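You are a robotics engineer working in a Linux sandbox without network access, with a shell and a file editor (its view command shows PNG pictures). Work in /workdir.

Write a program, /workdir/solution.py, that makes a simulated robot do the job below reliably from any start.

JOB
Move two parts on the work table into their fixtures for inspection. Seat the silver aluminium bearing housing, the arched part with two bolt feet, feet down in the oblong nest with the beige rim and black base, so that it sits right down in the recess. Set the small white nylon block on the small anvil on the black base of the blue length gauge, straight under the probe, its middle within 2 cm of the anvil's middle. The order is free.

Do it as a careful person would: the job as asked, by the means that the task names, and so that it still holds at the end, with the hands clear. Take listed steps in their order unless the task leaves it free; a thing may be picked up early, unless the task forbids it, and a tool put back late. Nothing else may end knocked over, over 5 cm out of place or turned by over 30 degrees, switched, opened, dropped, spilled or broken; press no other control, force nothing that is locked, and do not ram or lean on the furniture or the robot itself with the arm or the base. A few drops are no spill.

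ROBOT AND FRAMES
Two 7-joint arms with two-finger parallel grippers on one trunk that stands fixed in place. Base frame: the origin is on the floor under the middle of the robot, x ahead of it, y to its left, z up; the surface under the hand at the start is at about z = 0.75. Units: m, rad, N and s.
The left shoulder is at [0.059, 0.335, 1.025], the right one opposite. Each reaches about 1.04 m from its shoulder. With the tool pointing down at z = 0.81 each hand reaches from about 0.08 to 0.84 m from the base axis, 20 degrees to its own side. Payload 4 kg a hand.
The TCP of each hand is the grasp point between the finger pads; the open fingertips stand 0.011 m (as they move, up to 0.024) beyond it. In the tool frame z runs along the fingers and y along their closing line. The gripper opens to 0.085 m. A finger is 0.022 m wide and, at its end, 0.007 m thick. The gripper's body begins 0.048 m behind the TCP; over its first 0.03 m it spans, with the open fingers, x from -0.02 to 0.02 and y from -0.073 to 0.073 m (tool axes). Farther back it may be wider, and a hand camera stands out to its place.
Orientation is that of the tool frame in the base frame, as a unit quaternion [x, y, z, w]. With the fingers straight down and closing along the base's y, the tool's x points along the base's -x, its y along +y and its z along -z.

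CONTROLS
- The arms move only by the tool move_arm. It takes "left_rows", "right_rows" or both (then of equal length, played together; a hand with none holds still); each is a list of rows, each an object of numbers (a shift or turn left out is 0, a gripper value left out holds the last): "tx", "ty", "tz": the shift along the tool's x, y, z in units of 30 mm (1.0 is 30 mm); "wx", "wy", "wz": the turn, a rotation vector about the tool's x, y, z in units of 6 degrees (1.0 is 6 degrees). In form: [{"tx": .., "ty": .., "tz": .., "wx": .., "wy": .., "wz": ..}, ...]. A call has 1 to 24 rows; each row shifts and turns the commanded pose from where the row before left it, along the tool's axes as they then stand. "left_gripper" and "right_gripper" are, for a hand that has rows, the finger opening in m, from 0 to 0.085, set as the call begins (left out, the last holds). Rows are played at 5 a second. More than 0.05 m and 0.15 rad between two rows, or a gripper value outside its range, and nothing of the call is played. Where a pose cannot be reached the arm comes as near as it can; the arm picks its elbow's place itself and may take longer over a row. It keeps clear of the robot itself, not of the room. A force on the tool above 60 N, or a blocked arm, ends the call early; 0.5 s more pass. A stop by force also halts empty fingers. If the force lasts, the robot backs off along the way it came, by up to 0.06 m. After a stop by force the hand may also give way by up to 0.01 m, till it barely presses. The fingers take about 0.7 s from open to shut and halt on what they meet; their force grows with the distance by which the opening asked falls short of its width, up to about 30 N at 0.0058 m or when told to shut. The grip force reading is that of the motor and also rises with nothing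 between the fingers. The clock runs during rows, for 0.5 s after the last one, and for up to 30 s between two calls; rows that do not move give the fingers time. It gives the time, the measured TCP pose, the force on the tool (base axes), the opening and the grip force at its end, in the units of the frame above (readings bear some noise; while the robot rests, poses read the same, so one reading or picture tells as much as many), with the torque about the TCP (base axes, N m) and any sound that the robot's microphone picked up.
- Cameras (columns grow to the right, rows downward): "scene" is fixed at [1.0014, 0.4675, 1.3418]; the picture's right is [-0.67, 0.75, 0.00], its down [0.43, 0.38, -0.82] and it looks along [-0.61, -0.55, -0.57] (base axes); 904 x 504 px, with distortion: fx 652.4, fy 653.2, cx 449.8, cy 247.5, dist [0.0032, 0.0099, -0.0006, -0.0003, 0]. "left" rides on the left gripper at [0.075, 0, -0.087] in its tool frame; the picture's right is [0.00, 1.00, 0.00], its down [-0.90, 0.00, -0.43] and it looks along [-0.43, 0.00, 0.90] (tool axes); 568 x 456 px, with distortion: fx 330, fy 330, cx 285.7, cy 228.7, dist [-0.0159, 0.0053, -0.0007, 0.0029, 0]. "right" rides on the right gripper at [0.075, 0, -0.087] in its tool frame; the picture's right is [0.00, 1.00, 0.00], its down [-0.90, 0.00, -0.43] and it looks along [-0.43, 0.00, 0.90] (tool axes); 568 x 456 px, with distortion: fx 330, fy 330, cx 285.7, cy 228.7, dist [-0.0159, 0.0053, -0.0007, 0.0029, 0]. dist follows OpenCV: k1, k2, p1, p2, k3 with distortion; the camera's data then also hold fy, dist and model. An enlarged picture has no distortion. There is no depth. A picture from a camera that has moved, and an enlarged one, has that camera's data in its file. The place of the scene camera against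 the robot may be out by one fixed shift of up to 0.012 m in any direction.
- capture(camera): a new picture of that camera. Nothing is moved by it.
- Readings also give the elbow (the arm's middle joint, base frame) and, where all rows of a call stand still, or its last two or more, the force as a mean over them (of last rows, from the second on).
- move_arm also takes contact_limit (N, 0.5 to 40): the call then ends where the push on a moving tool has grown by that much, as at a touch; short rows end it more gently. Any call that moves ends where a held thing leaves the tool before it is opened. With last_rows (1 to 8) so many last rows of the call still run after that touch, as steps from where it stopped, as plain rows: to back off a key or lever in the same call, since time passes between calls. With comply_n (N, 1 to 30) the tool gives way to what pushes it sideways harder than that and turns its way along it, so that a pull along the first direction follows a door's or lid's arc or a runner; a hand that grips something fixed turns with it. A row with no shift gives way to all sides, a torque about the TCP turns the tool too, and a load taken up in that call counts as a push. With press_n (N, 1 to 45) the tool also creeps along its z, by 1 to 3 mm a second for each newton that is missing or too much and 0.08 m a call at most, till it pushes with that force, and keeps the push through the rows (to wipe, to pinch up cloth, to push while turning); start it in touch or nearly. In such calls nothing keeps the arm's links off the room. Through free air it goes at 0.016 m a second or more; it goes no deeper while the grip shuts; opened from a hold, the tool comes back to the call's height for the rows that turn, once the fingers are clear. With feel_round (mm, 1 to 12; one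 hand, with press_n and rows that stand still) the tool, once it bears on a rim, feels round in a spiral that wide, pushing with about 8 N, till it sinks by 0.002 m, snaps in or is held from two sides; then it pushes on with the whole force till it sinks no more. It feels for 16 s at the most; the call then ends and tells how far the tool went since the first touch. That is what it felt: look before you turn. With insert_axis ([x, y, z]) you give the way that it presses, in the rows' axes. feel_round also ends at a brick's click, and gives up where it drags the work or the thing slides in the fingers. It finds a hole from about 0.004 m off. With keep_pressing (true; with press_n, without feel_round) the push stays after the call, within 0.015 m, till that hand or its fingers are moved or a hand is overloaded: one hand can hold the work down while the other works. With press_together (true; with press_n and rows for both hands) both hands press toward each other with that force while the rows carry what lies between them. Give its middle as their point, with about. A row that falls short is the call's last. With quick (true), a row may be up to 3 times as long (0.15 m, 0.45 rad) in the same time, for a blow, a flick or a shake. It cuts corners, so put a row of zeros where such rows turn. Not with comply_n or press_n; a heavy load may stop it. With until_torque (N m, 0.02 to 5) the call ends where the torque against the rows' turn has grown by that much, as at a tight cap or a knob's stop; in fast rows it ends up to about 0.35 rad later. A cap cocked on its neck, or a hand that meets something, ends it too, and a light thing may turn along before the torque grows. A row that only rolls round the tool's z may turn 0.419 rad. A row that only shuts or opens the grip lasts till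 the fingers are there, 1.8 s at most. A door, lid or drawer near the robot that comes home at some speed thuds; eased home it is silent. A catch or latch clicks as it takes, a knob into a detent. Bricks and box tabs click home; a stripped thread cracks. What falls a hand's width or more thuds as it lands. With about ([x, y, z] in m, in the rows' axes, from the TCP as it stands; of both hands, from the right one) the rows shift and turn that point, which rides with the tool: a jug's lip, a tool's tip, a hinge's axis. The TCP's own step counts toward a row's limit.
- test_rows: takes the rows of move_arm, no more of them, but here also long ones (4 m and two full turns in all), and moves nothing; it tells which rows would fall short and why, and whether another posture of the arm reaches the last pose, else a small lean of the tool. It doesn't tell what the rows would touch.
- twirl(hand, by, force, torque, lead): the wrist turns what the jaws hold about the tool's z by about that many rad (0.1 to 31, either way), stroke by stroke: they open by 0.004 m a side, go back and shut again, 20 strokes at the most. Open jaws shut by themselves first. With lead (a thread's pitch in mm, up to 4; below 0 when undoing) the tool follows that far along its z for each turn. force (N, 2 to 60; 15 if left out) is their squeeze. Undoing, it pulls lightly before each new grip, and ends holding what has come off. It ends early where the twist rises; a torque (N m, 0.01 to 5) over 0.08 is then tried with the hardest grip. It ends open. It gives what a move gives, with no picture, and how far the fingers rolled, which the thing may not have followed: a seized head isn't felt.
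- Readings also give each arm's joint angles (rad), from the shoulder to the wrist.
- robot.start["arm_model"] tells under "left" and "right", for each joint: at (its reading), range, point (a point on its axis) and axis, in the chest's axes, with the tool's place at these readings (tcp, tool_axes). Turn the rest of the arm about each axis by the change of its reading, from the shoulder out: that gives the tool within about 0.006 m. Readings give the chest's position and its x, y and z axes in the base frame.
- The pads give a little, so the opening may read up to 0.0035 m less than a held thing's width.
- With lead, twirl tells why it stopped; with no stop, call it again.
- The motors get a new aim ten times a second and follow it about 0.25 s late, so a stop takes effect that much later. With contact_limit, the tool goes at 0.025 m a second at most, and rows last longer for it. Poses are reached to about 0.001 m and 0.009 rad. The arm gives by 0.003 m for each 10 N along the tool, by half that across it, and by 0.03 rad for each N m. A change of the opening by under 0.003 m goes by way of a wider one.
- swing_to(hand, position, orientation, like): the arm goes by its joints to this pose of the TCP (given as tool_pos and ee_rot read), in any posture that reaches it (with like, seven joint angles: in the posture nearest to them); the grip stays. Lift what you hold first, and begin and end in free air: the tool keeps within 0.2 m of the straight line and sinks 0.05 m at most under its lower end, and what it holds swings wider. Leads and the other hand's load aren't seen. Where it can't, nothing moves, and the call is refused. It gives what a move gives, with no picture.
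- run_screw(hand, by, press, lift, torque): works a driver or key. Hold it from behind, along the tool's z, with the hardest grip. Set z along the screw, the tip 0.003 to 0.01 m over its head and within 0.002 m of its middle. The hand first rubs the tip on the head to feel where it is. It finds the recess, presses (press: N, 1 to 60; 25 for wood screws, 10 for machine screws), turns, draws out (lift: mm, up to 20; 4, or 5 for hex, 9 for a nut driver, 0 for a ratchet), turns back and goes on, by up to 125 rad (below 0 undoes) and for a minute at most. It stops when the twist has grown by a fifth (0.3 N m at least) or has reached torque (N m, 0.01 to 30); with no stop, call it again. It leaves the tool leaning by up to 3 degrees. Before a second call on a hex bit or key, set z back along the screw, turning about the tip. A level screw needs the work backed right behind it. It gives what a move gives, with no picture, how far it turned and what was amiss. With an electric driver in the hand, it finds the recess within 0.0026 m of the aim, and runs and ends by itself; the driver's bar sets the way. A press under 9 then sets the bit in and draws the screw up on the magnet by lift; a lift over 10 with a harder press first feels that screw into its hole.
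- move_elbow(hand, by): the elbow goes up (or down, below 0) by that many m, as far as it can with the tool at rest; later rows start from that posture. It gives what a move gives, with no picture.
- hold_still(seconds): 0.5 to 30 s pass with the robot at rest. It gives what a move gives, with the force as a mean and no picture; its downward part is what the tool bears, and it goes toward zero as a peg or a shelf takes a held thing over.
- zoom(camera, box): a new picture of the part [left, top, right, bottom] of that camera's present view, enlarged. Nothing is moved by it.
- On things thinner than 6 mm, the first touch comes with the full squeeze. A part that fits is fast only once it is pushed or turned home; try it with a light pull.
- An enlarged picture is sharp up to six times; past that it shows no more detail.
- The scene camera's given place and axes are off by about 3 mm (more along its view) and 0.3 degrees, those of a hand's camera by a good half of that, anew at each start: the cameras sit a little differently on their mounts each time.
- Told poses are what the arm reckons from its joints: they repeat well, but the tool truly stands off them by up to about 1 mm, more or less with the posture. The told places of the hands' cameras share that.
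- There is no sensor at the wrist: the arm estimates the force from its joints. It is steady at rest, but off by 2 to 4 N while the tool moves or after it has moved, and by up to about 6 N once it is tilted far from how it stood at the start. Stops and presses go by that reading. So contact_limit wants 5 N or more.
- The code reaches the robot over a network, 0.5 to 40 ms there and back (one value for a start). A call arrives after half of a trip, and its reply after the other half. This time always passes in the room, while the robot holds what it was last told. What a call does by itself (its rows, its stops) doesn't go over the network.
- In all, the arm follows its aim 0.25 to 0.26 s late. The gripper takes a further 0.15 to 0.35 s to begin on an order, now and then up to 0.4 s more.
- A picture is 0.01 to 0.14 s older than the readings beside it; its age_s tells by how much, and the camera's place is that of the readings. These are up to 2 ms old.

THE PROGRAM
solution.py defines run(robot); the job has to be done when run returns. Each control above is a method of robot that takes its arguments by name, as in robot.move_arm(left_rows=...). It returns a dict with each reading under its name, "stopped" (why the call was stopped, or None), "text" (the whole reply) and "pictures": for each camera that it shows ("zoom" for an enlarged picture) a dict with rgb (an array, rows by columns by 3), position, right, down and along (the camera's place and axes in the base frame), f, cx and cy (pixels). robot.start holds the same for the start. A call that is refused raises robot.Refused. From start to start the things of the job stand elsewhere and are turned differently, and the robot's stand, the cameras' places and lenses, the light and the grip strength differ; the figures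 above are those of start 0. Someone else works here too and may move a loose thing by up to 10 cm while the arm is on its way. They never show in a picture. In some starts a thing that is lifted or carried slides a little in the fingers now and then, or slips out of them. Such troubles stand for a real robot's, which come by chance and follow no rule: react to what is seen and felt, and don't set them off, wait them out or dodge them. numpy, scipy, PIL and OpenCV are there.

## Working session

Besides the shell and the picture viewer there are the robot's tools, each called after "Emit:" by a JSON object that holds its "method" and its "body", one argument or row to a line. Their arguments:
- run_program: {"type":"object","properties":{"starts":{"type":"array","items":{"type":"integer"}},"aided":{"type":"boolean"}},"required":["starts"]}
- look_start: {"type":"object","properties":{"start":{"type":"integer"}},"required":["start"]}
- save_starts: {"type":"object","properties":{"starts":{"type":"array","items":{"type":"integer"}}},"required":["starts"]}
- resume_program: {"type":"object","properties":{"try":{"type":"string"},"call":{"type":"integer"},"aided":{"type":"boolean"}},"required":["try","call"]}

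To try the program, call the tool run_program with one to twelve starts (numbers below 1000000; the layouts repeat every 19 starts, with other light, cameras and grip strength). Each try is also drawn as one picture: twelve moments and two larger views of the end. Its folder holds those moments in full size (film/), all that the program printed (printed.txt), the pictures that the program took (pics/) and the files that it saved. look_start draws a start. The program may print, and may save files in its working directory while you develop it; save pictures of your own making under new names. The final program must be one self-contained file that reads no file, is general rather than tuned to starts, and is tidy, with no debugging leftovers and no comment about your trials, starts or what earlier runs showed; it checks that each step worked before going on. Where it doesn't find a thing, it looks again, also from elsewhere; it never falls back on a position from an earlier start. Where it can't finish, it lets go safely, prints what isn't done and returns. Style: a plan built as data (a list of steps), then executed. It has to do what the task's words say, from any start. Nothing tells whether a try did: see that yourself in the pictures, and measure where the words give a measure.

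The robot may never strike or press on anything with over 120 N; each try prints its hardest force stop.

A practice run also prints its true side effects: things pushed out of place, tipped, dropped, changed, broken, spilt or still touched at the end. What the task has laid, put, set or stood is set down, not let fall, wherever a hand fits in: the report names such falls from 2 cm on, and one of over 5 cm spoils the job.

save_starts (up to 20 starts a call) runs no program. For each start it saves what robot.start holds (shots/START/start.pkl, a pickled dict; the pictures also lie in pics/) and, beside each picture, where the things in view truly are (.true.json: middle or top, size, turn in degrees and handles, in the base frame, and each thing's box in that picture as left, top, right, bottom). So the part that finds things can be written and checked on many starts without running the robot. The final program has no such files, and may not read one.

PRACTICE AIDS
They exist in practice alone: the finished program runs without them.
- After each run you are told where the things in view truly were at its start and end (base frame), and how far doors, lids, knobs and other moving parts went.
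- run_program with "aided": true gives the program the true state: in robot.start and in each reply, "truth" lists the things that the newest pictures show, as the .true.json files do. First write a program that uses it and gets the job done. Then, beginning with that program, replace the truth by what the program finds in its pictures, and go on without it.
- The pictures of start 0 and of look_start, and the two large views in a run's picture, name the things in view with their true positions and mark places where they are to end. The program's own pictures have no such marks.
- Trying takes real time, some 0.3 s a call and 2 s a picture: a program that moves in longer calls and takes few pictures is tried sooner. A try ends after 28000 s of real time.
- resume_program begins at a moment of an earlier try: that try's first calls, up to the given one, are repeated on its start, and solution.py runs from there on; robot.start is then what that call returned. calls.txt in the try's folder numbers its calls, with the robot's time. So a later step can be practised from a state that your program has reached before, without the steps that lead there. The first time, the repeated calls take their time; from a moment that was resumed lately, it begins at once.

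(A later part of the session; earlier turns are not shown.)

```bash
cd /workdir; sed -n 1,420p solution.py
```

```text
"""Set the nylon block on the gauge's anvil and seat the bearing housing in its nest.

Things are found by matching the outlines of their shapes to the hand camera's pictures.
A thing's frame is a 4 x 4 matrix with its origin in the middle of the thing's underside.
A hand pose is (x, y, z, azimuth, tilt): the fingers lean from straight down toward the
azimuth by the tilt, with the camera on top, and always close along a level line.
"""
from collections import namedtuple
from contextlib import suppress
from dataclasses import dataclass, replace
from functools import lru_cache
from itertools import permutations, product

import cv2
import numpy as np
from scipy.ndimage import map_coordinates
from scipy.spatial.transform import Rotation

DEG = np.pi / 180
AHEAD, LEFT, UP = np.eye(3)
TABLE = 0.75
WORK_AREA = ((0.34, -0.52), (1.12, 0.62))


# ---------------------------------------------------------------- geometry

def wrap(angle, period=2 * np.pi):
    return (angle + period / 2) % period - period / 2


def unit(vectors):
    return vectors / (np.linalg.norm(vectors, axis=-1, keepdims=True) + 1e-12)


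def spin(yaw):
    c, s = np.cos(yaw), np.sin(yaw)
    return np.array([[c, -s, 0], [s, c, 0], [0, 0, 1]])


def heading(yaw):
    return spin(yaw)[:, 0]


def frame_at(origin, axes):
    frame = np.eye(4)
    frame[:3, :3], frame[:3, 3] = axes, origin
    return frame


def carried(frame, points):
    return np.asarray(points) @ frame[:3, :3].T + frame[:3, 3]


def yaw_of(frame):
    return np.arctan2(frame[1, 0] - frame[0, 1], frame[0, 0] + frame[1, 1])


def lean_of(frame):
    return np.arccos(np.clip(frame[2, 2], -1, 1))


def pitch_of(frame, azimuth):
    """How far the frame leans in the way that a hand with this azimuth tilts."""
    return np.arctan2(-frame[:3, 2] @ heading(azimuth), frame[2, 2])


def stood(frame):
    """The frame set upright on the table."""
    return frame_at(np.r_[frame[:2, 3], TABLE], spin(yaw_of(frame)))


def solids(boxes, frame):
    """Boxes, each given by two opposite corners in a frame, as (frame, low corner, high corner)."""
    return [(frame, np.minimum(a, b), np.maximum(a, b)) for a, b in boxes]


def skin(boxes):
    """Points all over the surfaces of the boxes."""
    points = []
    for a, b in boxes:
        grid = np.array(list(product(*[np.linspace(p, q, int(abs(q - p) / 0.012) + 2) for p, q in zip(a, b)])))
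        points.append(grid[(np.isclose(grid, a) | np.isclose(grid, b)).any(1)])
    return np.vstack(points)


def clearance(points, obstacles):
    """Each point's distance from the nearest solid, below 0 inside one."""
    least = np.ones(points.shape[:-1])
    for frame, low, high in obstacles:
        local = (points - frame[:3, 3]) @ frame[:3, :3]
        beyond = np.maximum(low - local, local - high)
        least = np.minimum(least, np.linalg.norm(np.maximum(beyond, 0), axis=-1) + np.minimum(beyond.max(-1), 0))
    return least


# ---------------------------------------------------------------- shapes

# An outline is an array of edge points. Each borders a bright face with the normal "face"; "out" points off that face.
# A flat edge (radius 0) shows while its face is turned up, a rounded one where it is the thing's silhouette.
# A "line" is thin and bright, with dark on both sides.
EDGE = np.dtype([("at", float, 3), ("out", float, 3), ("face", float, 3), ("radius", float), ("line", bool)])


@dataclass(eq=False)
class Shape:
    name: str
    outline: np.ndarray
    boxes: list  # the room that it takes up
    period: float  # the turn after which it looks the same; 0 if it is round
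    shiny: bool = False  # metal may also look darker than what is behind it
    opaque: tuple = ()  # boxes that hide its own edges
    tumbles: tuple = ()  # turns about its x and y (degrees) in which it may lie after a fall
    grip_height: float = 0.0
    grip_widths: tuple = ()  # across its x, y and, if it can be held so, z

    def __post_init__(self):
        self.outline = np.array(self.outline, EDGE)
        self.skin = skin(self.boxes)

    def middle(self, frame):
        return carried(frame, UP * self.grip_height)

    def turned(self, frame, axes, shift=0.0):
        """The frame with other axes about the same middle."""
        return frame_at(self.middle(frame) + shift - axes[:, 2] * self.grip_height, axes)

    def bottom(self, frame):
        return carried(frame, self.skin)[:, 2].min()


def straight(middle, half_length, out, face=UP, radius=0.0):
    count = max(1, round(half_length / 0.0015))
    return [(middle + np.cross(out, face) * half_length * ((2 * i + 1) / count - 1), out, face, radius, False)
            for i in range(count)]


def circle(middle, radius, face=UP, hole=False, line=False):
    angles = np.linspace(0, 2 * np.pi, max(12, round(2 * np.pi * radius / 0.003)), endpoint=False)
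    spokes = Rotation.from_rotvec(np.outer(angles, face)).apply(AHEAD)
    return [(middle + radius * spoke, -spoke if hole else spoke, face, 0.0, line) for spoke in spokes]


def rounded_box(height, half, radius, hole=False):
    """The edges of a box whose middle is at that height, or those of an upright hole of its size."""
    sense = np.array([-1, -1, 1]) if hole else np.ones(3)
    core, edges = half - radius * sense, []
    for (i, j, k), a, b in product(permutations(range(3)), (1, -1), (1, -1)):
        face, out = a * np.eye(3)[i], b * np.eye(3)[j]
        if not (hole and k == 2):
            edges += straight(UP * height + core * (face + out), core[k], out * sense, face * sense, radius)
    return edges


def block_outline():
    half, radius = np.array([0.017, 0.021, 0.008]), 0.0055
    edges = rounded_box(half[2], half, radius)
    for angle, flat in product(np.arange(9, 360, 18) * DEG, (UP, -UP)):
        corner = UP * half[2] + (half - radius) * np.sign(heading(angle) + flat)
        edges += [(corner, heading(angle), flat, radius, False), (corner, flat, heading(angle), radius, False)]
    return edges


def housing_outline():
    edges = []
    for s in (1, -1):
        flank, y = s * LEFT, s * 0.0179
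        edges += straight((s * 0.0449, 0, 0.011), 0.017, s * AHEAD) + circle((s * 0.035, 0, 0.011), 0.0033, hole=True)
        edges += straight((0, s * 0.0178, 0.0498), 0.014, flank)
        edges += straight((0, y, 0), 0.044, -UP, flank) + straight((0, y, 0.05), 0.012, UP, flank)
        edges += circle((0, y, 0.028), 0.01, flank, hole=True)
        for end in (1, -1):
            edges += straight((end * 0.035, y, 0.011), 0.009, flank)
            edges += straight((end * 0.035, y, 0.011), 0.009, UP, flank)
            edges += straight((end * 0.025, y, 0.025), 0.012, end * AHEAD, flank)
    return edges


def gauge_outline():
    """The ring round the anvil, which is the gauge's origin, the white button and the display's window."""
    edges = circle((0, 0, ANVIL_HEIGHT), 0.0217, line=True) + circle((-0.094, -0.035, 0.03), 0.012)
    for s in (1, -1):
        edges += straight((-0.094 + s * 0.014, 0.0225, 0.022), 0.0315, s * AHEAD)
        edges += straight((-0.094, 0.0225 + s * 0.0315, 0.022), 0.014, s * LEFT)
    return edges


SEAT_HEIGHT, RIM_HEIGHT, ANVIL_HEIGHT = 0.012, 0.022, 0.035
HOUSING = Shape("bearing housing", housing_outline(),
                [((-0.045, -0.018, 0), (0.045, 0.018, 0.011)), ((-0.025, -0.018, 0), (0.025, 0.018, 0.05))], np.pi,
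                shiny=True, opaque=(((-0.026, -0.0176, 0.038), (0.026, 0.0176, 0.044)),
                                    ((-0.025, -0.0176, 0), (0.025, 0.0176, 0.048))),
                tumbles=((25, 0), (65, 0), (90, 0)), grip_height=0.036, grip_widths=(0.05, 0.036))
BLOCK = Shape("nylon block", block_outline(),
              [((-0.017, -0.021, 0), (0.017, 0.021, 0.016))], np.pi,
              tumbles=((40, 0), (0, 40), (90, 0), (0, 90)), grip_height=0.008, grip_widths=(0.034, 0.042, 0.016))
NEST = Shape("nest", rounded_box(0.017, (0.06, 0.033, 0.005), 0.0015)
             + rounded_box(0.017, (0.0457, 0.0187, 0.005), 0.0015, hole=True),
             [((-0.07, -0.04, 0), (0.07, 0.04, 0.014)), ((-0.06, -0.033, 0), (0.06, 0.033, RIM_HEIGHT))], np.pi)
GAUGE = Shape("length gauge", gauge_outline(),
              [((-0.055, -0.07, 0), (0.13, 0.07, ANVIL_HEIGHT)),  # base
               ((-0.124, -0.062, 0), (-0.055, 0.062, 0.031)),  # display and button
               ((0.085, -0.015, 0), (0.13, 0.015, 0.335)),  # column
               ((0, -0.025, 0.235), (0.125, 0.025, 0.32)),  # boom
               ((-0.017, -0.02, 0.175), (0.017, 0.02, 0.34)),  # head
               ((-0.004, -0.004, 0.143), (0.004, 0.004, 0.175))],  # probe
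              2 * np.pi)
SPIGOT = Shape("spigot", circle((0, 0, 0.03), 0.014) + circle((0, 0, 0.007), 0.02),
               [((-0.02, -0.02, 0), (0.02, 0.02, 0.009)), ((-0.014, -0.014, 0), (0.014, 0.014, 0.03))], 0,
               shiny=True, opaque=(((-0.0135, -0.0135, 0), (0.0135, 0.0135, 0.029)),))


# ---------------------------------------------------------------- vision

class View:
    """A picture with its camera, and which of its pixels are not covered by known solids."""

    def __init__(self, picture):
        self.grey = cv2.GaussianBlur((picture["rgb"] @ (0.5, 0.35, 0.15)).astype(np.float32), (0, 0), 0.6)
        self.origin = np.array(picture["position"], float)
        self.axes = np.column_stack([picture[key] for key in ("right", "down", "along")])
        self.focal = np.array([picture["f"], picture.get("fy", picture["f"])])
        self.centre = np.array([picture["cx"], picture["cy"]])
        self.lens = picture.get("dist", np.zeros(5))
        self.open = np.pad(np.ones(np.subtract(self.grey.shape, 6), np.uint8), 3)

    def cover(self, blinds, margin=0.0015):
        for frame, low, high in blinds:
            corners = self.project(carried(frame, list(product(*zip(low - margin, high + margin)))))
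            cv2.fillConvexPoly(self.open, cv2.convexHull(corners.round().astype(np.int32)), 0)

    def project(self, points):
        local = (points - self.origin) @ self.axes
        flat = local[..., :2] / np.maximum(local[..., 2:], 0.005)
        x, y = np.moveaxis(np.clip(flat, -1.2, 1.2), -1, 0)
        k1, k2, p1, p2, k3 = self.lens
        r2 = x * x + y * y
        radial = r2 * (k1 + r2 * (k2 + r2 * k3))
        bend = np.stack([x * radial + 2 * p1 * x * y + p2 * (r2 + 2 * x * x),
                         y * radial + 2 * p2 * x * y + p1 * (r2 + 2 * y * y)], -1)
        return (flat + bend) * self.focal + self.centre

    def shows(self, pixels):
        return map_coordinates(self.open, (pixels[..., 1], pixels[..., 0]), order=0) > 0

    def brightness(self, pixels):
        return map_coordinates(self.grey, (pixels[..., 1], pixels[..., 0]), order=1, mode="nearest")


Fit = namedtuple("Fit", "match frame")


def outline_from(eye, thing, frame):
    """The outline that shows from the point eye: its points, the directions across it, and which points are lines."""
    edges = thing.outline
    sight = unit((eye - frame[:3, 3]) @ frame[:3, :3] - edges["at"])
    facing, outward = (sight * edges["face"]).sum(1), (sight * edges["out"]).sum(1)
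    across = unit(edges["out"] * facing[:, None] - edges["face"] * outward[:, None])
    points = edges["at"] + across * edges["radius"][:, None]
    keep = np.where(edges["radius"] > 0, (facing > 0) & (outward <= 0),
                    (facing > 0.2) & (edges["face"] @ frame[2, :3] > 0.6))
    for low, high in thing.opaque:
        enters, leaves = np.sort([(low - points) / (sight + 1e-12), (high - points) / (sight + 1e-12)], axis=0)
        keep &= leaves.min(1) < np.maximum(enters.max(1), 0)
    return carried(frame, points[keep]), across[keep] @ frame[:3, :3].T, edges["line"][keep]


def measure_edges(thing, frame, view, reach):
    """Look across each edge point, up to reach (m), for the edge in the picture.

    Gives, per point: how the edge moves with the frame, how far off it was found (m), its contrast, a pixel's size.
    """
    outline = outline_from(view.origin, thing, frame)
    shown = view.shows(view.project(outline[0]))
    points, across, line = (column[shown] for column in outline)
    along = np.cross(across, unit(points - view.origin))
    pixels = view.project(points)
    normal = unit(view.project(points + 1e-4 * along) - pixels)[:, ::-1] * (1, -1)
    scale = ((view.project(points + 1e-4 * across) - pixels) * normal).sum(1) / 1e-4
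    normal, size = normal * np.sign(scale)[:, None], 1 / np.abs(scale)
    span = np.maximum(reach / size, 2)[:, None]
    steps = np.arange(-np.ceil(span.max(initial=0)) - 2, np.ceil(span.max(initial=0)) + 2.1, 0.5)
    spots = pixels[:, None] + steps[:, None] * normal[:, None]
    profile = np.mean([view.brightness(spots + k * (normal[:, ::-1] * (1, -1))[:, None]) for k in (-1, 0, 1)], 0)
    fall = np.where(line[:, None], 2 * profile[:, 3:-3] - profile[:, :-6] - profile[:, 6:],
                    profile[:, 1:-5] - profile[:, 5:-1])
    if thing.shiny:
        fall = np.maximum(fall, -0.5 * fall)
    left, peak, right, steps = fall[:, :-2], fall[:, 1:-1], fall[:, 2:], steps[4:-4]
    contrast = peak / (profile[:, 4:-4] + 15)
    merit = contrast * (peak >= left) * (peak > right) * np.maximum(1 - 0.7 * (steps / span) ** 2, 0)
    best = np.arange(len(points)), merit.argmax(1)
    fine = np.clip(0.25 * (right - left) / np.maximum(2 * peak - left - right, 1e-6), -0.25, 0.25)[best]
    motion = np.hstack([across, np.cross(points - frame[:3, 3], across)])
    return motion, (steps[best[1]] + fine) * size, contrast[best] * (merit[best] > 0), size


def fit(thing, start, views, freedom, reach=0.006, yaw=0.0):
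    """Fit the outline to the views, beginning at the frame start.

    freedom tells how far the frame is expected to shift along and turn about the base's axes, spun by yaw.
    The match is the share of the visible outline that lies on an edge.
    """
    axes = np.kron(np.eye(2), spin(yaw))
    stiffness = axes @ np.diag(np.asarray(freedom) ** -2.0) @ axes.T
    frame, change = start, np.zeros(6)
    for reach in np.geomspace(reach, 0.0008, 7):
        motion, miss, contrast, size = map(np.concatenate, zip(*[measure_edges(thing, frame, v, reach) for v in views]))
        noise, step = size + 0.0002, np.zeros(6)
        for _ in range(3):
            weight = np.clip(contrast / 0.2, 0, 1) ** 2 / noise ** 2
            weight /= 1 + ((miss - motion @ step) / np.maximum(reach / 3, 0.6 * noise)) ** 2
            pull = motion.T * weight
            step = np.linalg.solve(pull @ motion + stiffness, pull @ miss - stiffness @ change)
        change += step
        frame = frame_at(start[:3, 3] + change[:3], Rotation.from_rotvec(change[3:]).as_matrix() @ start[:3, :3])
    hits = np.clip((contrast - 0.04) / 0.08, 0, 1) * (np.abs(miss - motion @ step) < noise + 0.0003)
    return Fit(hits.sum() / max(len(hits) + 3, 30), frame)


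CELL = 0.002


def level_grid(area, height):
    x, y = np.meshgrid(*[np.arange(a, b, CELL) for a, b in zip(*area)], indexing="ij")
    return np.stack([x, y, np.full_like(x, height)], -1)


def level_picture(view, area, height):
    """The view laid onto a level plane over the area: its log brightness, and where that is valid."""
    pixels = view.project(level_grid(area, height))
    return np.log(view.brightness(pixels) + 15), view.shows(pixels)


def edge_field(views, area, height):
    """The direction from bright to dark on a level plane, as the mean of the views: sharp for edges in that plane."""
    total, count = 0, 0
    for view in views:
        light, valid = level_picture(view, area, height)
        fall = -np.dstack(np.gradient(cv2.GaussianBlur(light, (0, 0), 0.8)))
        total = total + fall / (np.linalg.norm(fall, axis=2, keepdims=True) + 0.06) * valid[..., None]
        count = count + valid[..., None]
    return (total / (count + 0.3)).astype(np.float32)


def sweep(thing, views, area, count, floor=TABLE, tumble=(0, 0)):
    """The likeliest frames of a thing that rests at the height floor somewhere in the area, best first."""
    rest = frame_at(0, Rotation.from_euler("xy", tumble, degrees=True).as_matrix())
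    rest[2, 3] = floor - thing.bottom(rest)
    points, across, line = outline_from(100 * UP, thing, rest)
    middle = points[~line].mean(0) * (1, 1, 0)
    points, across = points[~line] - middle, across[~line]
    heights = (points[:, 2] / 0.004).round() * 0.004
    fields = {height: edge_field(views, area, height) for height in set(heights)}
    radius = int(np.linalg.norm(points[:, :2], axis=1).max() / CELL) + 1
    yaws = np.arange(0, 2 * np.pi if any(tumble) else max(thing.period, DEG), 6 * DEG)
    scores = []
    for yaw in yaws:
        rows, columns = (points @ spin(yaw)[:2].T / CELL).round().astype(int).T + radius
        score = 0
        for (height, field), k in product(fields.items(), (0, 1)):
            pattern = np.zeros((2 * radius + 1, 2 * radius + 1), np.float32)
            np.add.at(pattern, (rows, columns), across @ spin(yaw)[k] * (heights == height))
            score += cv2.filter2D(field[..., k], -1, pattern, borderType=cv2.BORDER_CONSTANT)
        scores.append(score)
    best, turn, frames = np.max(scores, 0), np.argmax(scores, 0), []
    for _ in range(count):
        i, j = np.unravel_index(best.argmax(), best.shape)
        axes = spin(yaws[turn[i, j]])
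        frames.append(frame_at(np.r_[area[0], 0] + (i * CELL, j * CELL, 0) - axes @ middle, axes) @ rest)
        best[max(i - 5, 0):i + 6, max(j - 5, 0):j + 6] = -np.inf
    return frames


# How far a fit may shift along x, y, z and turn about them.
STANDING = (0.02, 0.02, 0.002, 0.05 * DEG, 0.05 * DEG, 20 * DEG)
LYING_ANYHOW = (0.02, 0.02, 0.01, 10 * DEG, 10 * DEG, 20 * DEG)
STILL_HELD = (0.003, 0.003, 0.002, 0.5 * DEG, 1 * DEG, 2 * DEG)
SLID = (0.01, 0.003, 0.01, 3 * DEG, 8 * DEG, 2 * DEG)
NEARLY_KNOWN = (0.003, 0.003, 0.001, 0.1 * DEG, 0.1 * DEG, 2 * DEG)
GOOD_MATCH, FAIR_MATCH, FAINT_MATCH = 0.86, 0.72, 0.5


def best_fit(fits):
    return max(fits, key=lambda found: found.match, default=Fit(0.0, None))


def find_large_clutter(views, known):
    """Big bright things, such as the pallet and the control panel, as solids. Unlike glare, they have sharp borders."""
    light, valid = map(np.array, zip(*[level_picture(view, WORK_AREA, TABLE + 0.025) for view in views]))
    darkest = np.where(valid, light, light.max()).min(0)
    sharp = cv2.morphologyEx(darkest, cv2.MORPH_GRADIENT, np.ones((7, 7))) > 0.3
    inside = cv2.erode(valid.any(0).astype(np.uint8), np.ones((7, 7)), borderValue=0) > 0
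    unknown = clearance(level_grid(WORK_AREA, TABLE), known) > 0.005
    bright = inside & unknown & (darkest > np.median(light[valid]) + 0.5)
    bright = cv2.morphologyEx(bright.astype(np.uint8), cv2.MORPH_OPEN, np.ones((3, 3)))
    found = []
    for contour in cv2.findContours(bright.T.copy(), cv2.RETR_EXTERNAL, cv2.CHAIN_APPROX_NONE)[0]:
        border, area = tuple(contour[:, 0].T), cv2.contourArea(contour) * CELL ** 2
        if area > 0.006 and (sharp & inside)[border].sum() > 0.75 * inside[border].sum():
            middle, size, angle = cv2.minAreaRect(contour)
            x, y = np.multiply(size, CELL / 2) + 0.003
            frame = frame_at(np.r_[np.multiply(middle, CELL) + WORK_AREA[0], TABLE], spin(angle * DEG))
            body, load = ((-x, -y, 0), (x, y, 0.027)), ((0.03 - x, 0.03 - y, 0), (x - 0.03, y - 0.03, 0.055))
            found += solids([body, load], frame)
    return found


def find_spigots(views, known):
    found = []
    for start in sweep(SPIGOT, views, WORK_AREA, 120):
        if clearance(start[:3, 3], known + found) > 0.012:
            match, frame = fit(SPIGOT, start, views, STANDING, reach=0.003)
            if match > FAINT_MATCH:
                found += solids(SPIGOT.boxes, stood(frame))
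    return found


def find_part(part, views, area, others, expected, enough=GOOD_MATCH):
    """The best fit of a loose part, however it lies on the table or on other things."""
    def possible(frame):
```

```bash
cd /workdir; sed -n 420,800p solution.py
```

```text
    def possible(frame):
        points = carried(frame, part.skin)
        height, gap = points[:, 2].min() - TABLE, clearance(points, others).min()
        return height > -0.006 and min(height, gap) < 0.008 and clearance(part.middle(frame), others) > -0.004

    def rounds():
        if expected is not None:
            yield [expected, part.turned(expected, spin(yaw_of(expected)))]
        for rise in (0, SEAT_HEIGHT, RIM_HEIGHT, ANVIL_HEIGHT):
            yield sweep(part, views, area, 5, TABLE + rise)
        yield [start for tumble in part.tumbles for start in sweep(part, views, area, 4, tumble=tumble)]

    best = Fit(0.0, np.eye(4))
    for starts in rounds():
        fits = [fit(part, start, views, LYING_ANYHOW) for start in starts]
        best = max([best] + [found for found in fits if possible(found.frame)],
                   key=lambda found: found.match - min(0.2 * lean_of(found.frame), 0.04))
        if best.match > enough:
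            break
    on_table = lean_of(best.frame) < 6 * DEG and best.frame[2, 3] < TABLE + 0.003
    return Fit(best.match, stood(best.frame)) if on_table else best


# ---------------------------------------------------------------- arms

WIDE = 0.085
READY_POSE = np.array([0.55, 0.1, 1.1, -20 * DEG, 30 * DEG])  # of the left hand; the right one's is mirrored
READY_JOINTS = np.array([0.4, 0.2, 0, 1.6, 0, 0.8, 0])
PARKED_PLACE = np.array([0.33, 0.45, 1.08])


class Setback(Exception):
    """A step did not work out."""


def tool_frame(pose):
    ahead, c, s = heading(pose[3]), np.cos(pose[4]), np.sin(pose[4])
    return frame_at(pose[:3], np.column_stack([ahead * c + UP * s, np.cross(ahead, UP), ahead * s - UP * c]))


def shifted(pose, shift):
    return np.r_[pose[:3] + shift, pose[3:]]


def between(poses, step, turn):
    """The poses along a path after its first, at most step (m) and turn (rad) apart."""
    path = []
    for a, b in zip(poses, poses[1:]):
        count = int(max(np.linalg.norm((b - a)[:3]) / step, np.linalg.norm((b - a)[3:]) / turn)) + 1
        path += list(np.linspace(a, b, count + 1)[1:])
    return path


def gripper_boxes(opening):
    """The gripper's body, fingers and links in the tool frame."""
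    half = opening / 2
    tip = np.sqrt(0.057 ** 2 - (half - 0.005) ** 2) - 0.0325
    boxes = [((-0.02, -0.075, -0.1), (0.02, 0.075, -0.05))]
    for s in (1, -1):
        boxes += [((-0.011, s * half, tip - 0.02), (0.011, s * (half + 0.01), tip)),
                  ((-0.011, s * half, tip - 0.04), (0.011, s * (half + 0.015), tip - 0.02)),
                  ((-0.019, s * half, -0.05), (0.019, s * (half + 0.034), tip - 0.04))]
    return boxes


@lru_cache
def hand_skin(opening):
    camera = [((0.064, -0.022, -0.115), (0.087, 0.022, -0.09)), ((0.08, -0.022, -0.105), (0.097, 0.022, -0.086))]
    body = [((-0.054, -0.018, -0.12), (-0.03, 0.018, -0.084)), ((0.04, -0.046, -0.168), (0.076, 0.046, -0.14))]
    wrist = [radius * heading(angle) + z * UP for angle in np.arange(12) * 30 * DEG
             for z in np.arange(-0.36, -0.09, 0.02) for radius in [0.04 if z > -0.25 else 0.053]]
    return np.vstack([skin(gripper_boxes(opening) + camera + body), wrist])


class Arm:
    def __init__(self, robot, side):
        self.robot, self.side, self.reply = robot, side, robot.start
        model = robot.start["arm_model"][side]
        self.shoulder = np.add(robot.start["chest position"], model["point"][1])
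        self.mirror = 1 if side == "left" else -1
        self.ready_pose = READY_POSE * (1, self.mirror, 1, self.mirror, 1)
        self.parked_place = PARKED_PLACE * (1, self.mirror, 1)
        self.fell_short = False
        # The azimuth is counted on through whole turns, so that the last joint unwinds the way it is wound.
        self.azimuth = np.pi * np.sign(model["at"][6] * model["axis"][6][2])

    def read(self, name):
        return np.array(self.reply[f"{self.side}_{name}"])

    @property
    def frame(self):
        return frame_at(self.read("tool_pos"), Rotation.from_quat(self.read("ee_rot")).as_matrix())

    @property
    def pose(self):
        frame = self.frame
        azimuth = self.azimuth + wrap(np.arctan2(frame[0, 1], -frame[1, 1]) - self.azimuth)
        return np.r_[frame[:3, 3], azimuth, np.arctan2(frame[2, 0], -frame[2, 2])]

    @property
    def opening(self):
        return min(round(float(self.read("opening")), 3), WIDE)

    def bearing(self, point):
        return np.arctan2(point[1] - self.shoulder[1], point[0] - self.shoulder[0])

    def spans(self, pose):
        """Whether the arm is long enough for the pose, and its wrist not turned too far aside."""
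        wrist = carried(tool_frame(pose), -0.3095 * UP)
        return np.linalg.norm(wrist - self.shoulder) < 0.722 and abs(pose[3] - self.bearing(pose)) < 110 * DEG

    def rows(self, goals, step, turn):
        rows, last = [], self.frame
        for pose in between([self.pose, *goals], step, turn):
            move, last = np.linalg.inv(last) @ tool_frame(pose), tool_frame(pose)
            values = np.r_[move[:3, 3] / 0.03, Rotation.from_matrix(move[:3, :3]).as_rotvec() / (6 * DEG)]
            rows.append(dict(zip(("tx", "ty", "tz", "wx", "wy", "wz"), values.tolist())))
        return rows

    def move(self, goals, step=0.035, touch=None, opening=None):
        """Go through the poses. With touch (N), stop at such a push; tell whether that happened."""
        options = {"contact_limit": touch, f"{self.side}_gripper": opening}
        options = {name: value for name, value in options.items() if value is not None}
        rows = self.rows(goals, step, 0.13) + [{}]
        for first in range(0, len(rows), 20):
            self.reply = self.robot.move_arm(**{f"{self.side}_rows": rows[first:first + 20]}, **options)
            self.azimuth = self.pose[3]
            stopped = self.reply["stopped"]
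            if stopped and touch and "left the tool" not in stopped:
                return True
            if stopped:
                raise Setback(stopped)
        miss = np.abs(self.frame - tool_frame(goals[-1]))
        if miss[:3, 3].max() > 0.008 or miss.max() > 3 * DEG:
            self.fell_short = True
            raise Setback("the arm fell short")
        return False

    def set_opening(self, opening):
        self.reply = self.robot.move_arm(**{f"{self.side}_rows": [{}] * 3, f"{self.side}_gripper": opening})

    def feel_down(self):
        self.reply = self.robot.move_arm(**{f"{self.side}_rows": [{}] * 2}, press_n=8, feel_round=2,
                                         insert_axis=(-self.frame[2, :3]).tolist())

    @property
    def twisted(self):
        return self.fell_short or abs(self.read("joint angles")[4]) > 1.2

    def untwist(self):
        """At the ready pose, take the posture with a straight forearm."""
        frame, self.fell_short = tool_frame(self.ready_pose), False
        self.reply = self.robot.swing_to(hand=self.side, position=frame[:3, 3].tolist(),
                                         orientation=Rotation.from_matrix(frame[:3, :3]).as_quat().tolist(),
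                                         like=np.r_[self.mirror * READY_JOINTS[0], READY_JOINTS[1:]].tolist())


# ---------------------------------------------------------------- what is known of the work table

class Job:
    def __init__(self, robot):
        self.robot = robot
        self.main_arm, self.spare_arm = Arm(robot, "left"), Arm(robot, "right")
        self.arm = self.main_arm
        self.depth_error = {"left": 0.0, "right": 0.0}  # how far each camera sits ahead of its told place
        self.frames, self.clutter, self.surveys = {}, [], 0
        self.part = None  # the part being worked on
        self.grasp = None
        self.failed_grasps = []
        self.hold = None  # the part's frame in the tool frame, while it is held
        self.first_hold = None  # the same just after gripping

    def obstacles(self, without=None):
        return self.clutter + [solid for thing, frame in self.frames.items() if thing is not without
                               for solid in solids(thing.boxes, frame)]

    def room(self, poses, opening, without=None):
        """The least distance between the hand and the things on the table at these poses."""
        points = np.array([carried(tool_frame(pose), hand_skin(opening)) for pose in poses])
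        return clearance(points, self.obstacles(without)).min()

    def look(self, box=None, mask_fingers=True):
        side = self.arm.side
        if box:
            view = View(self.robot.zoom(camera=side, box=box)["pictures"]["zoom"])
        else:
            view = View(self.robot.capture(camera=side)["pictures"][side])
        view.origin += view.axes[:, 2] * self.depth_error[side]
        if mask_fingers:
            view.cover(solids(gripper_boxes(self.arm.opening), self.arm.frame))
        return view

    def travel(self, goal, opening=WIDE):
        """Take the empty hand to the goal by the shortest of a few ways that is clear."""
        def ways_out(pose):
            back, high = -0.13 * heading(pose[3]), max(1.15 - pose[2], 0) * UP
            return [[], [shifted(pose, 0.07 * UP)], [shifted(pose, back + 0.05 * UP)], [shifted(pose, high)],
                    [shifted(pose, back + 0.05 * UP), shifted(pose, back + high)]]

        start = self.arm.pose
        margin = min(0.025, self.room([start, goal], opening) - 0.002)
        paths = [[start, *a, *b[::-1], goal] for a, b in product(ways_out(start), ways_out(goal))]
        for path in sorted(paths, key=lambda path: np.linalg.norm(np.diff(path, axis=0)[:, :3], axis=1).sum()):
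            if all(map(self.arm.spans, path[1:-1])) and self.room(between(path, 0.02, 0.1), opening) > margin:
                return self.arm.move(path[1:], opening=opening)
        raise Setback("there is no clear way for the hand")

    def straighten_arm(self):
        if self.arm.twisted:
            with suppress(Setback):
                self.travel(self.arm.ready_pose)
            with suppress(self.robot.Refused):
                if np.linalg.norm((self.arm.pose - self.arm.ready_pose)[:3]) < 0.1:
                    self.arm.untwist()

    def use(self, arm):
        """Work with this arm from now on, with the other one out of its way."""
        if arm is not self.arm:
            self.travel(self.arm.ready_pose)
            self.travel(np.r_[self.arm.parked_place, 0, 0])
            self.arm = arm
            self.travel(arm.ready_pose)

    @property
    def held(self):
        return self.arm.frame @ self.hold

    def pose_for(self, point, azimuth, tilt):
        """The hand pose at which the held part stands on the point."""
        frame = tool_frame(np.r_[0, 0, 0, azimuth, tilt]) @ self.hold
        return np.r_[point - np.r_[frame[:2, 3], self.part.bottom(frame)], azimuth, tilt]

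    def level_tilt(self):
        """The hand's tilt at which the held part is upright; the present one if no tilt can right it."""
        pose = self.arm.pose
        return pose[4] - (pitch_of(self.held, pose[3]) if abs(self.hold[1, 2]) < 0.7 else 0)


# ---------------------------------------------------------------- steps: looking

SURVEY_PLACES = ((0.48, 0.26), (0.72, 0.26), (0.7, 0.0), (0.48, -0.1))
SURVEY_SHIFTS = ((0, 0), (-0.07, -0.09), (-0.04, 0.09))


def park_spare_arm(job):
    arm = job.spare_arm
    arm.move([shifted(arm.pose, (-0.05, 0, 0.03)), np.r_[arm.parked_place, 0.8 * arm.pose[3], 0]])


def spare_arm_is_parked(job):
    return np.linalg.norm(job.spare_arm.pose[:3] - job.spare_arm.parked_place) < 0.02


def survey(job):
    """Look over the whole table, each time from other places, and note where everything stands."""
    job.use(job.main_arm)
    shift, views = SURVEY_SHIFTS[job.surveys % len(SURVEY_SHIFTS)], []
    job.surveys += 1
    if not job.frames:
        job.arm.move([np.r_[job.arm.pose[:2], 1.14, job.arm.pose[3:]]])
    for place in np.add(SURVEY_PLACES, shift):
        job.travel(np.r_[place, 1.15, 0.6 * job.arm.bearing(place), 32 * DEG])
        views.append(job.look())
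    for fixture in (NEST, GAUGE):
        if fixture not in job.frames:
            starts = sweep(fixture, views, WORK_AREA, 4)
            match, frame = best_fit(fit(fixture, start, views, STANDING) for start in starts)
            if match < FAIR_MATCH:
                raise Setback(f"the {fixture.name} was not found")
            job.frames[fixture] = stood(frame)
            if fixture is NEST:
                # The nest stands on the table, so its apparent height tells how far the camera is off along its view.
                job.depth_error[job.arm.side] = frame[2, 3] - TABLE
                for view in views:
                    view.origin += view.axes[:, 2] * (frame[2, 3] - TABLE)
    job.clutter = []
    job.clutter = find_large_clutter(views, job.obstacles())
    for part in (HOUSING, BLOCK):
        # A lost part is sought more thoroughly, and even a faint match is worth a close look.
        least, enough = (FAINT_MATCH, GOOD_MATCH) if part is job.part else (FAIR_MATCH, FAIR_MATCH)
        match, frame = find_part(part, views, WORK_AREA, job.obstacles(part), job.frames.get(part), enough)
        if match > least:
            job.frames[part] = frame
    job.clutter += find_spigots(views, job.obstacles())


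def viewpoints(job, point):
    """Two clear poses, well apart, from which the camera looks at the point."""
    options = []
    for tilt, turn, aside, distance in product((30, 40, 50, 60), (0, -30, 30), (-0.06, 0.06, -0.13, 0.13), (0.24, 0.3)):
        azimuth = job.arm.bearing(point) + turn * DEG
        in_view = (0.075 - 0.38 * distance, aside, 0.92 * distance - 0.087)
        pose = np.r_[0, 0, 0, azimuth, tilt * DEG]
        pose[:3] = point - carried(tool_frame(pose), in_view)
        options.append((tilt / 10 + abs(turn) / 20 + 20 * abs(aside) + 10 * distance, pose))
    poses = []
    for _, pose in sorted(options, key=lambda option: option[0]):
        apart = all(np.linalg.norm((pose - other)[:3]) > 0.09 for other in poses)
        if len(poses) < 2 and apart and job.arm.spans(pose) and job.room([pose], WIDE) > 0.025:
            poses.append(pose)
    return sorted(poses, key=lambda pose: np.linalg.norm((pose - job.arm.pose)[:3]))


def locate(job):
    """Look closely at where the part was last seen, or else all over the table. Gives the close views."""
    part = job.part
    job.use(job.main_arm)
    job.straighten_arm()
    for search_table in (False, True):
        if search_table:
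            survey(job)
        if part in job.frames:
            middle, views = part.middle(job.frames[part]), []
            for pose in viewpoints(job, middle):
                job.travel(pose)
                views.append(job.look())
            area = (middle[:2] - 0.16, middle[:2] + 0.16)
            found = views and find_part(part, views, area, job.obstacles(part), job.frames[part])
            if found and found.match > FAIR_MATCH:
                job.frames[part] = found.frame
                return views
    raise Setback(f"the {part.name} was not found")


def offset_in(job, fixture):
    """Locate the part, and give its frame in the fixture's, both as the same pictures show them."""
    views = locate(job)
    for view in views:
        view.cover(solids(job.part.boxes, job.frames[job.part]))
    match, frame = fit(fixture, job.frames[fixture], views, NEARLY_KNOWN, reach=0.005)
    return np.linalg.inv(frame if match > FAIR_MATCH else job.frames[fixture]) @ job.frames[job.part]


def block_is_on_anvil(job):
    offset = offset_in(job, GAUGE)
    return np.hypot(*offset[:2, 3]) < 0.013 and abs(offset[2, 3] - ANVIL_HEIGHT) < 0.008 and lean_of(offset) < 20 * DEG


def housing_is_seated(job):
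    offset = offset_in(job, NEST)
    return np.hypot(*offset[:2, 3]) < 0.004 and offset[2, 3] < SEAT_HEIGHT + 0.0025 and lean_of(offset) < 4.5 * DEG


# ---------------------------------------------------------------- steps: picking up

Grasp = namedtuple("Grasp", "cost arm pose width opening")
# The hand's tilts (degrees) at which a part can go to its fixture, best first. The block's let the camera
# pass the gauge's head; the housing's show both of its feet.
DELIVERY_TILTS = {BLOCK: (60, 64), HOUSING: (30, 35, 25, 40)}
DELIVERY_AXES = {BLOCK: (0, 1), HOUSING: (1,)}
HOVER = 0.05
CARRY_HEIGHT = TABLE + 0.044


def grasp_tilts(job, arm, axis, azimuth):
    """The hand's possible tilts (degrees) for closing along that axis of the part, as (cost, tilt)."""
    pitch = pitch_of(job.frames[job.part], azimuth) / DEG
    # A grasp that doesn't suit the fixture serves to take the part to a free patch, and to right it if possible.
    tilts = [(8 + abs(tilt - 30) / 30 + (25 if axis == 2 else max(0, abs(tilt - pitch - 15) - 47)), tilt)
             for tilt in (0, 15, 30, 45, 60, 64)]
    if arm is job.main_arm and axis in DELIVERY_AXES[job.part]:
        tilts += [(rank, tilt + pitch) for rank, tilt in enumerate(DELIVERY_TILTS[job.part]) if 0 <= tilt + pitch < 65]
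    return tilts


def grasp_options(job):
    part, frame = job.part, job.frames[job.part]
    middle, floor = part.middle(frame), max(TABLE, part.bottom(frame))
    for arm, (axis, width), side, skew in product((job.main_arm, job.spare_arm), enumerate(part.grip_widths),
                                                  (1, -1), range(-32, 33, 8)):
        closing, bearing = frame[:3, axis], arm.bearing(middle)
        aside = wrap(np.arctan2(closing[1], closing[0]) + (90 * side + skew) * DEG - bearing)
        if abs(closing[2]) > 0.6 or abs(aside) > 110 * DEG:
            continue
        azimuth = bearing + aside
        tilts = grasp_tilts(job, arm, axis, azimuth)
        rises, plays = ((0, 0.006, 0.012), (0.012, 0.006)) if axis == 2 else ((0, 0.003, 0.006), (0.022, 0.012))
        for (cost, tilt), along, rise, play in product(tilts, (0, -0.006, 0.006), rises, plays):
            pose = np.r_[middle + along * heading(azimuth), azimuth, tilt * DEG]
            pose[:3] = carried(tool_frame(pose), -0.0115 * UP)
            lowest = carried(tool_frame(pose), hand_skin(width))[:, 2].min()
```

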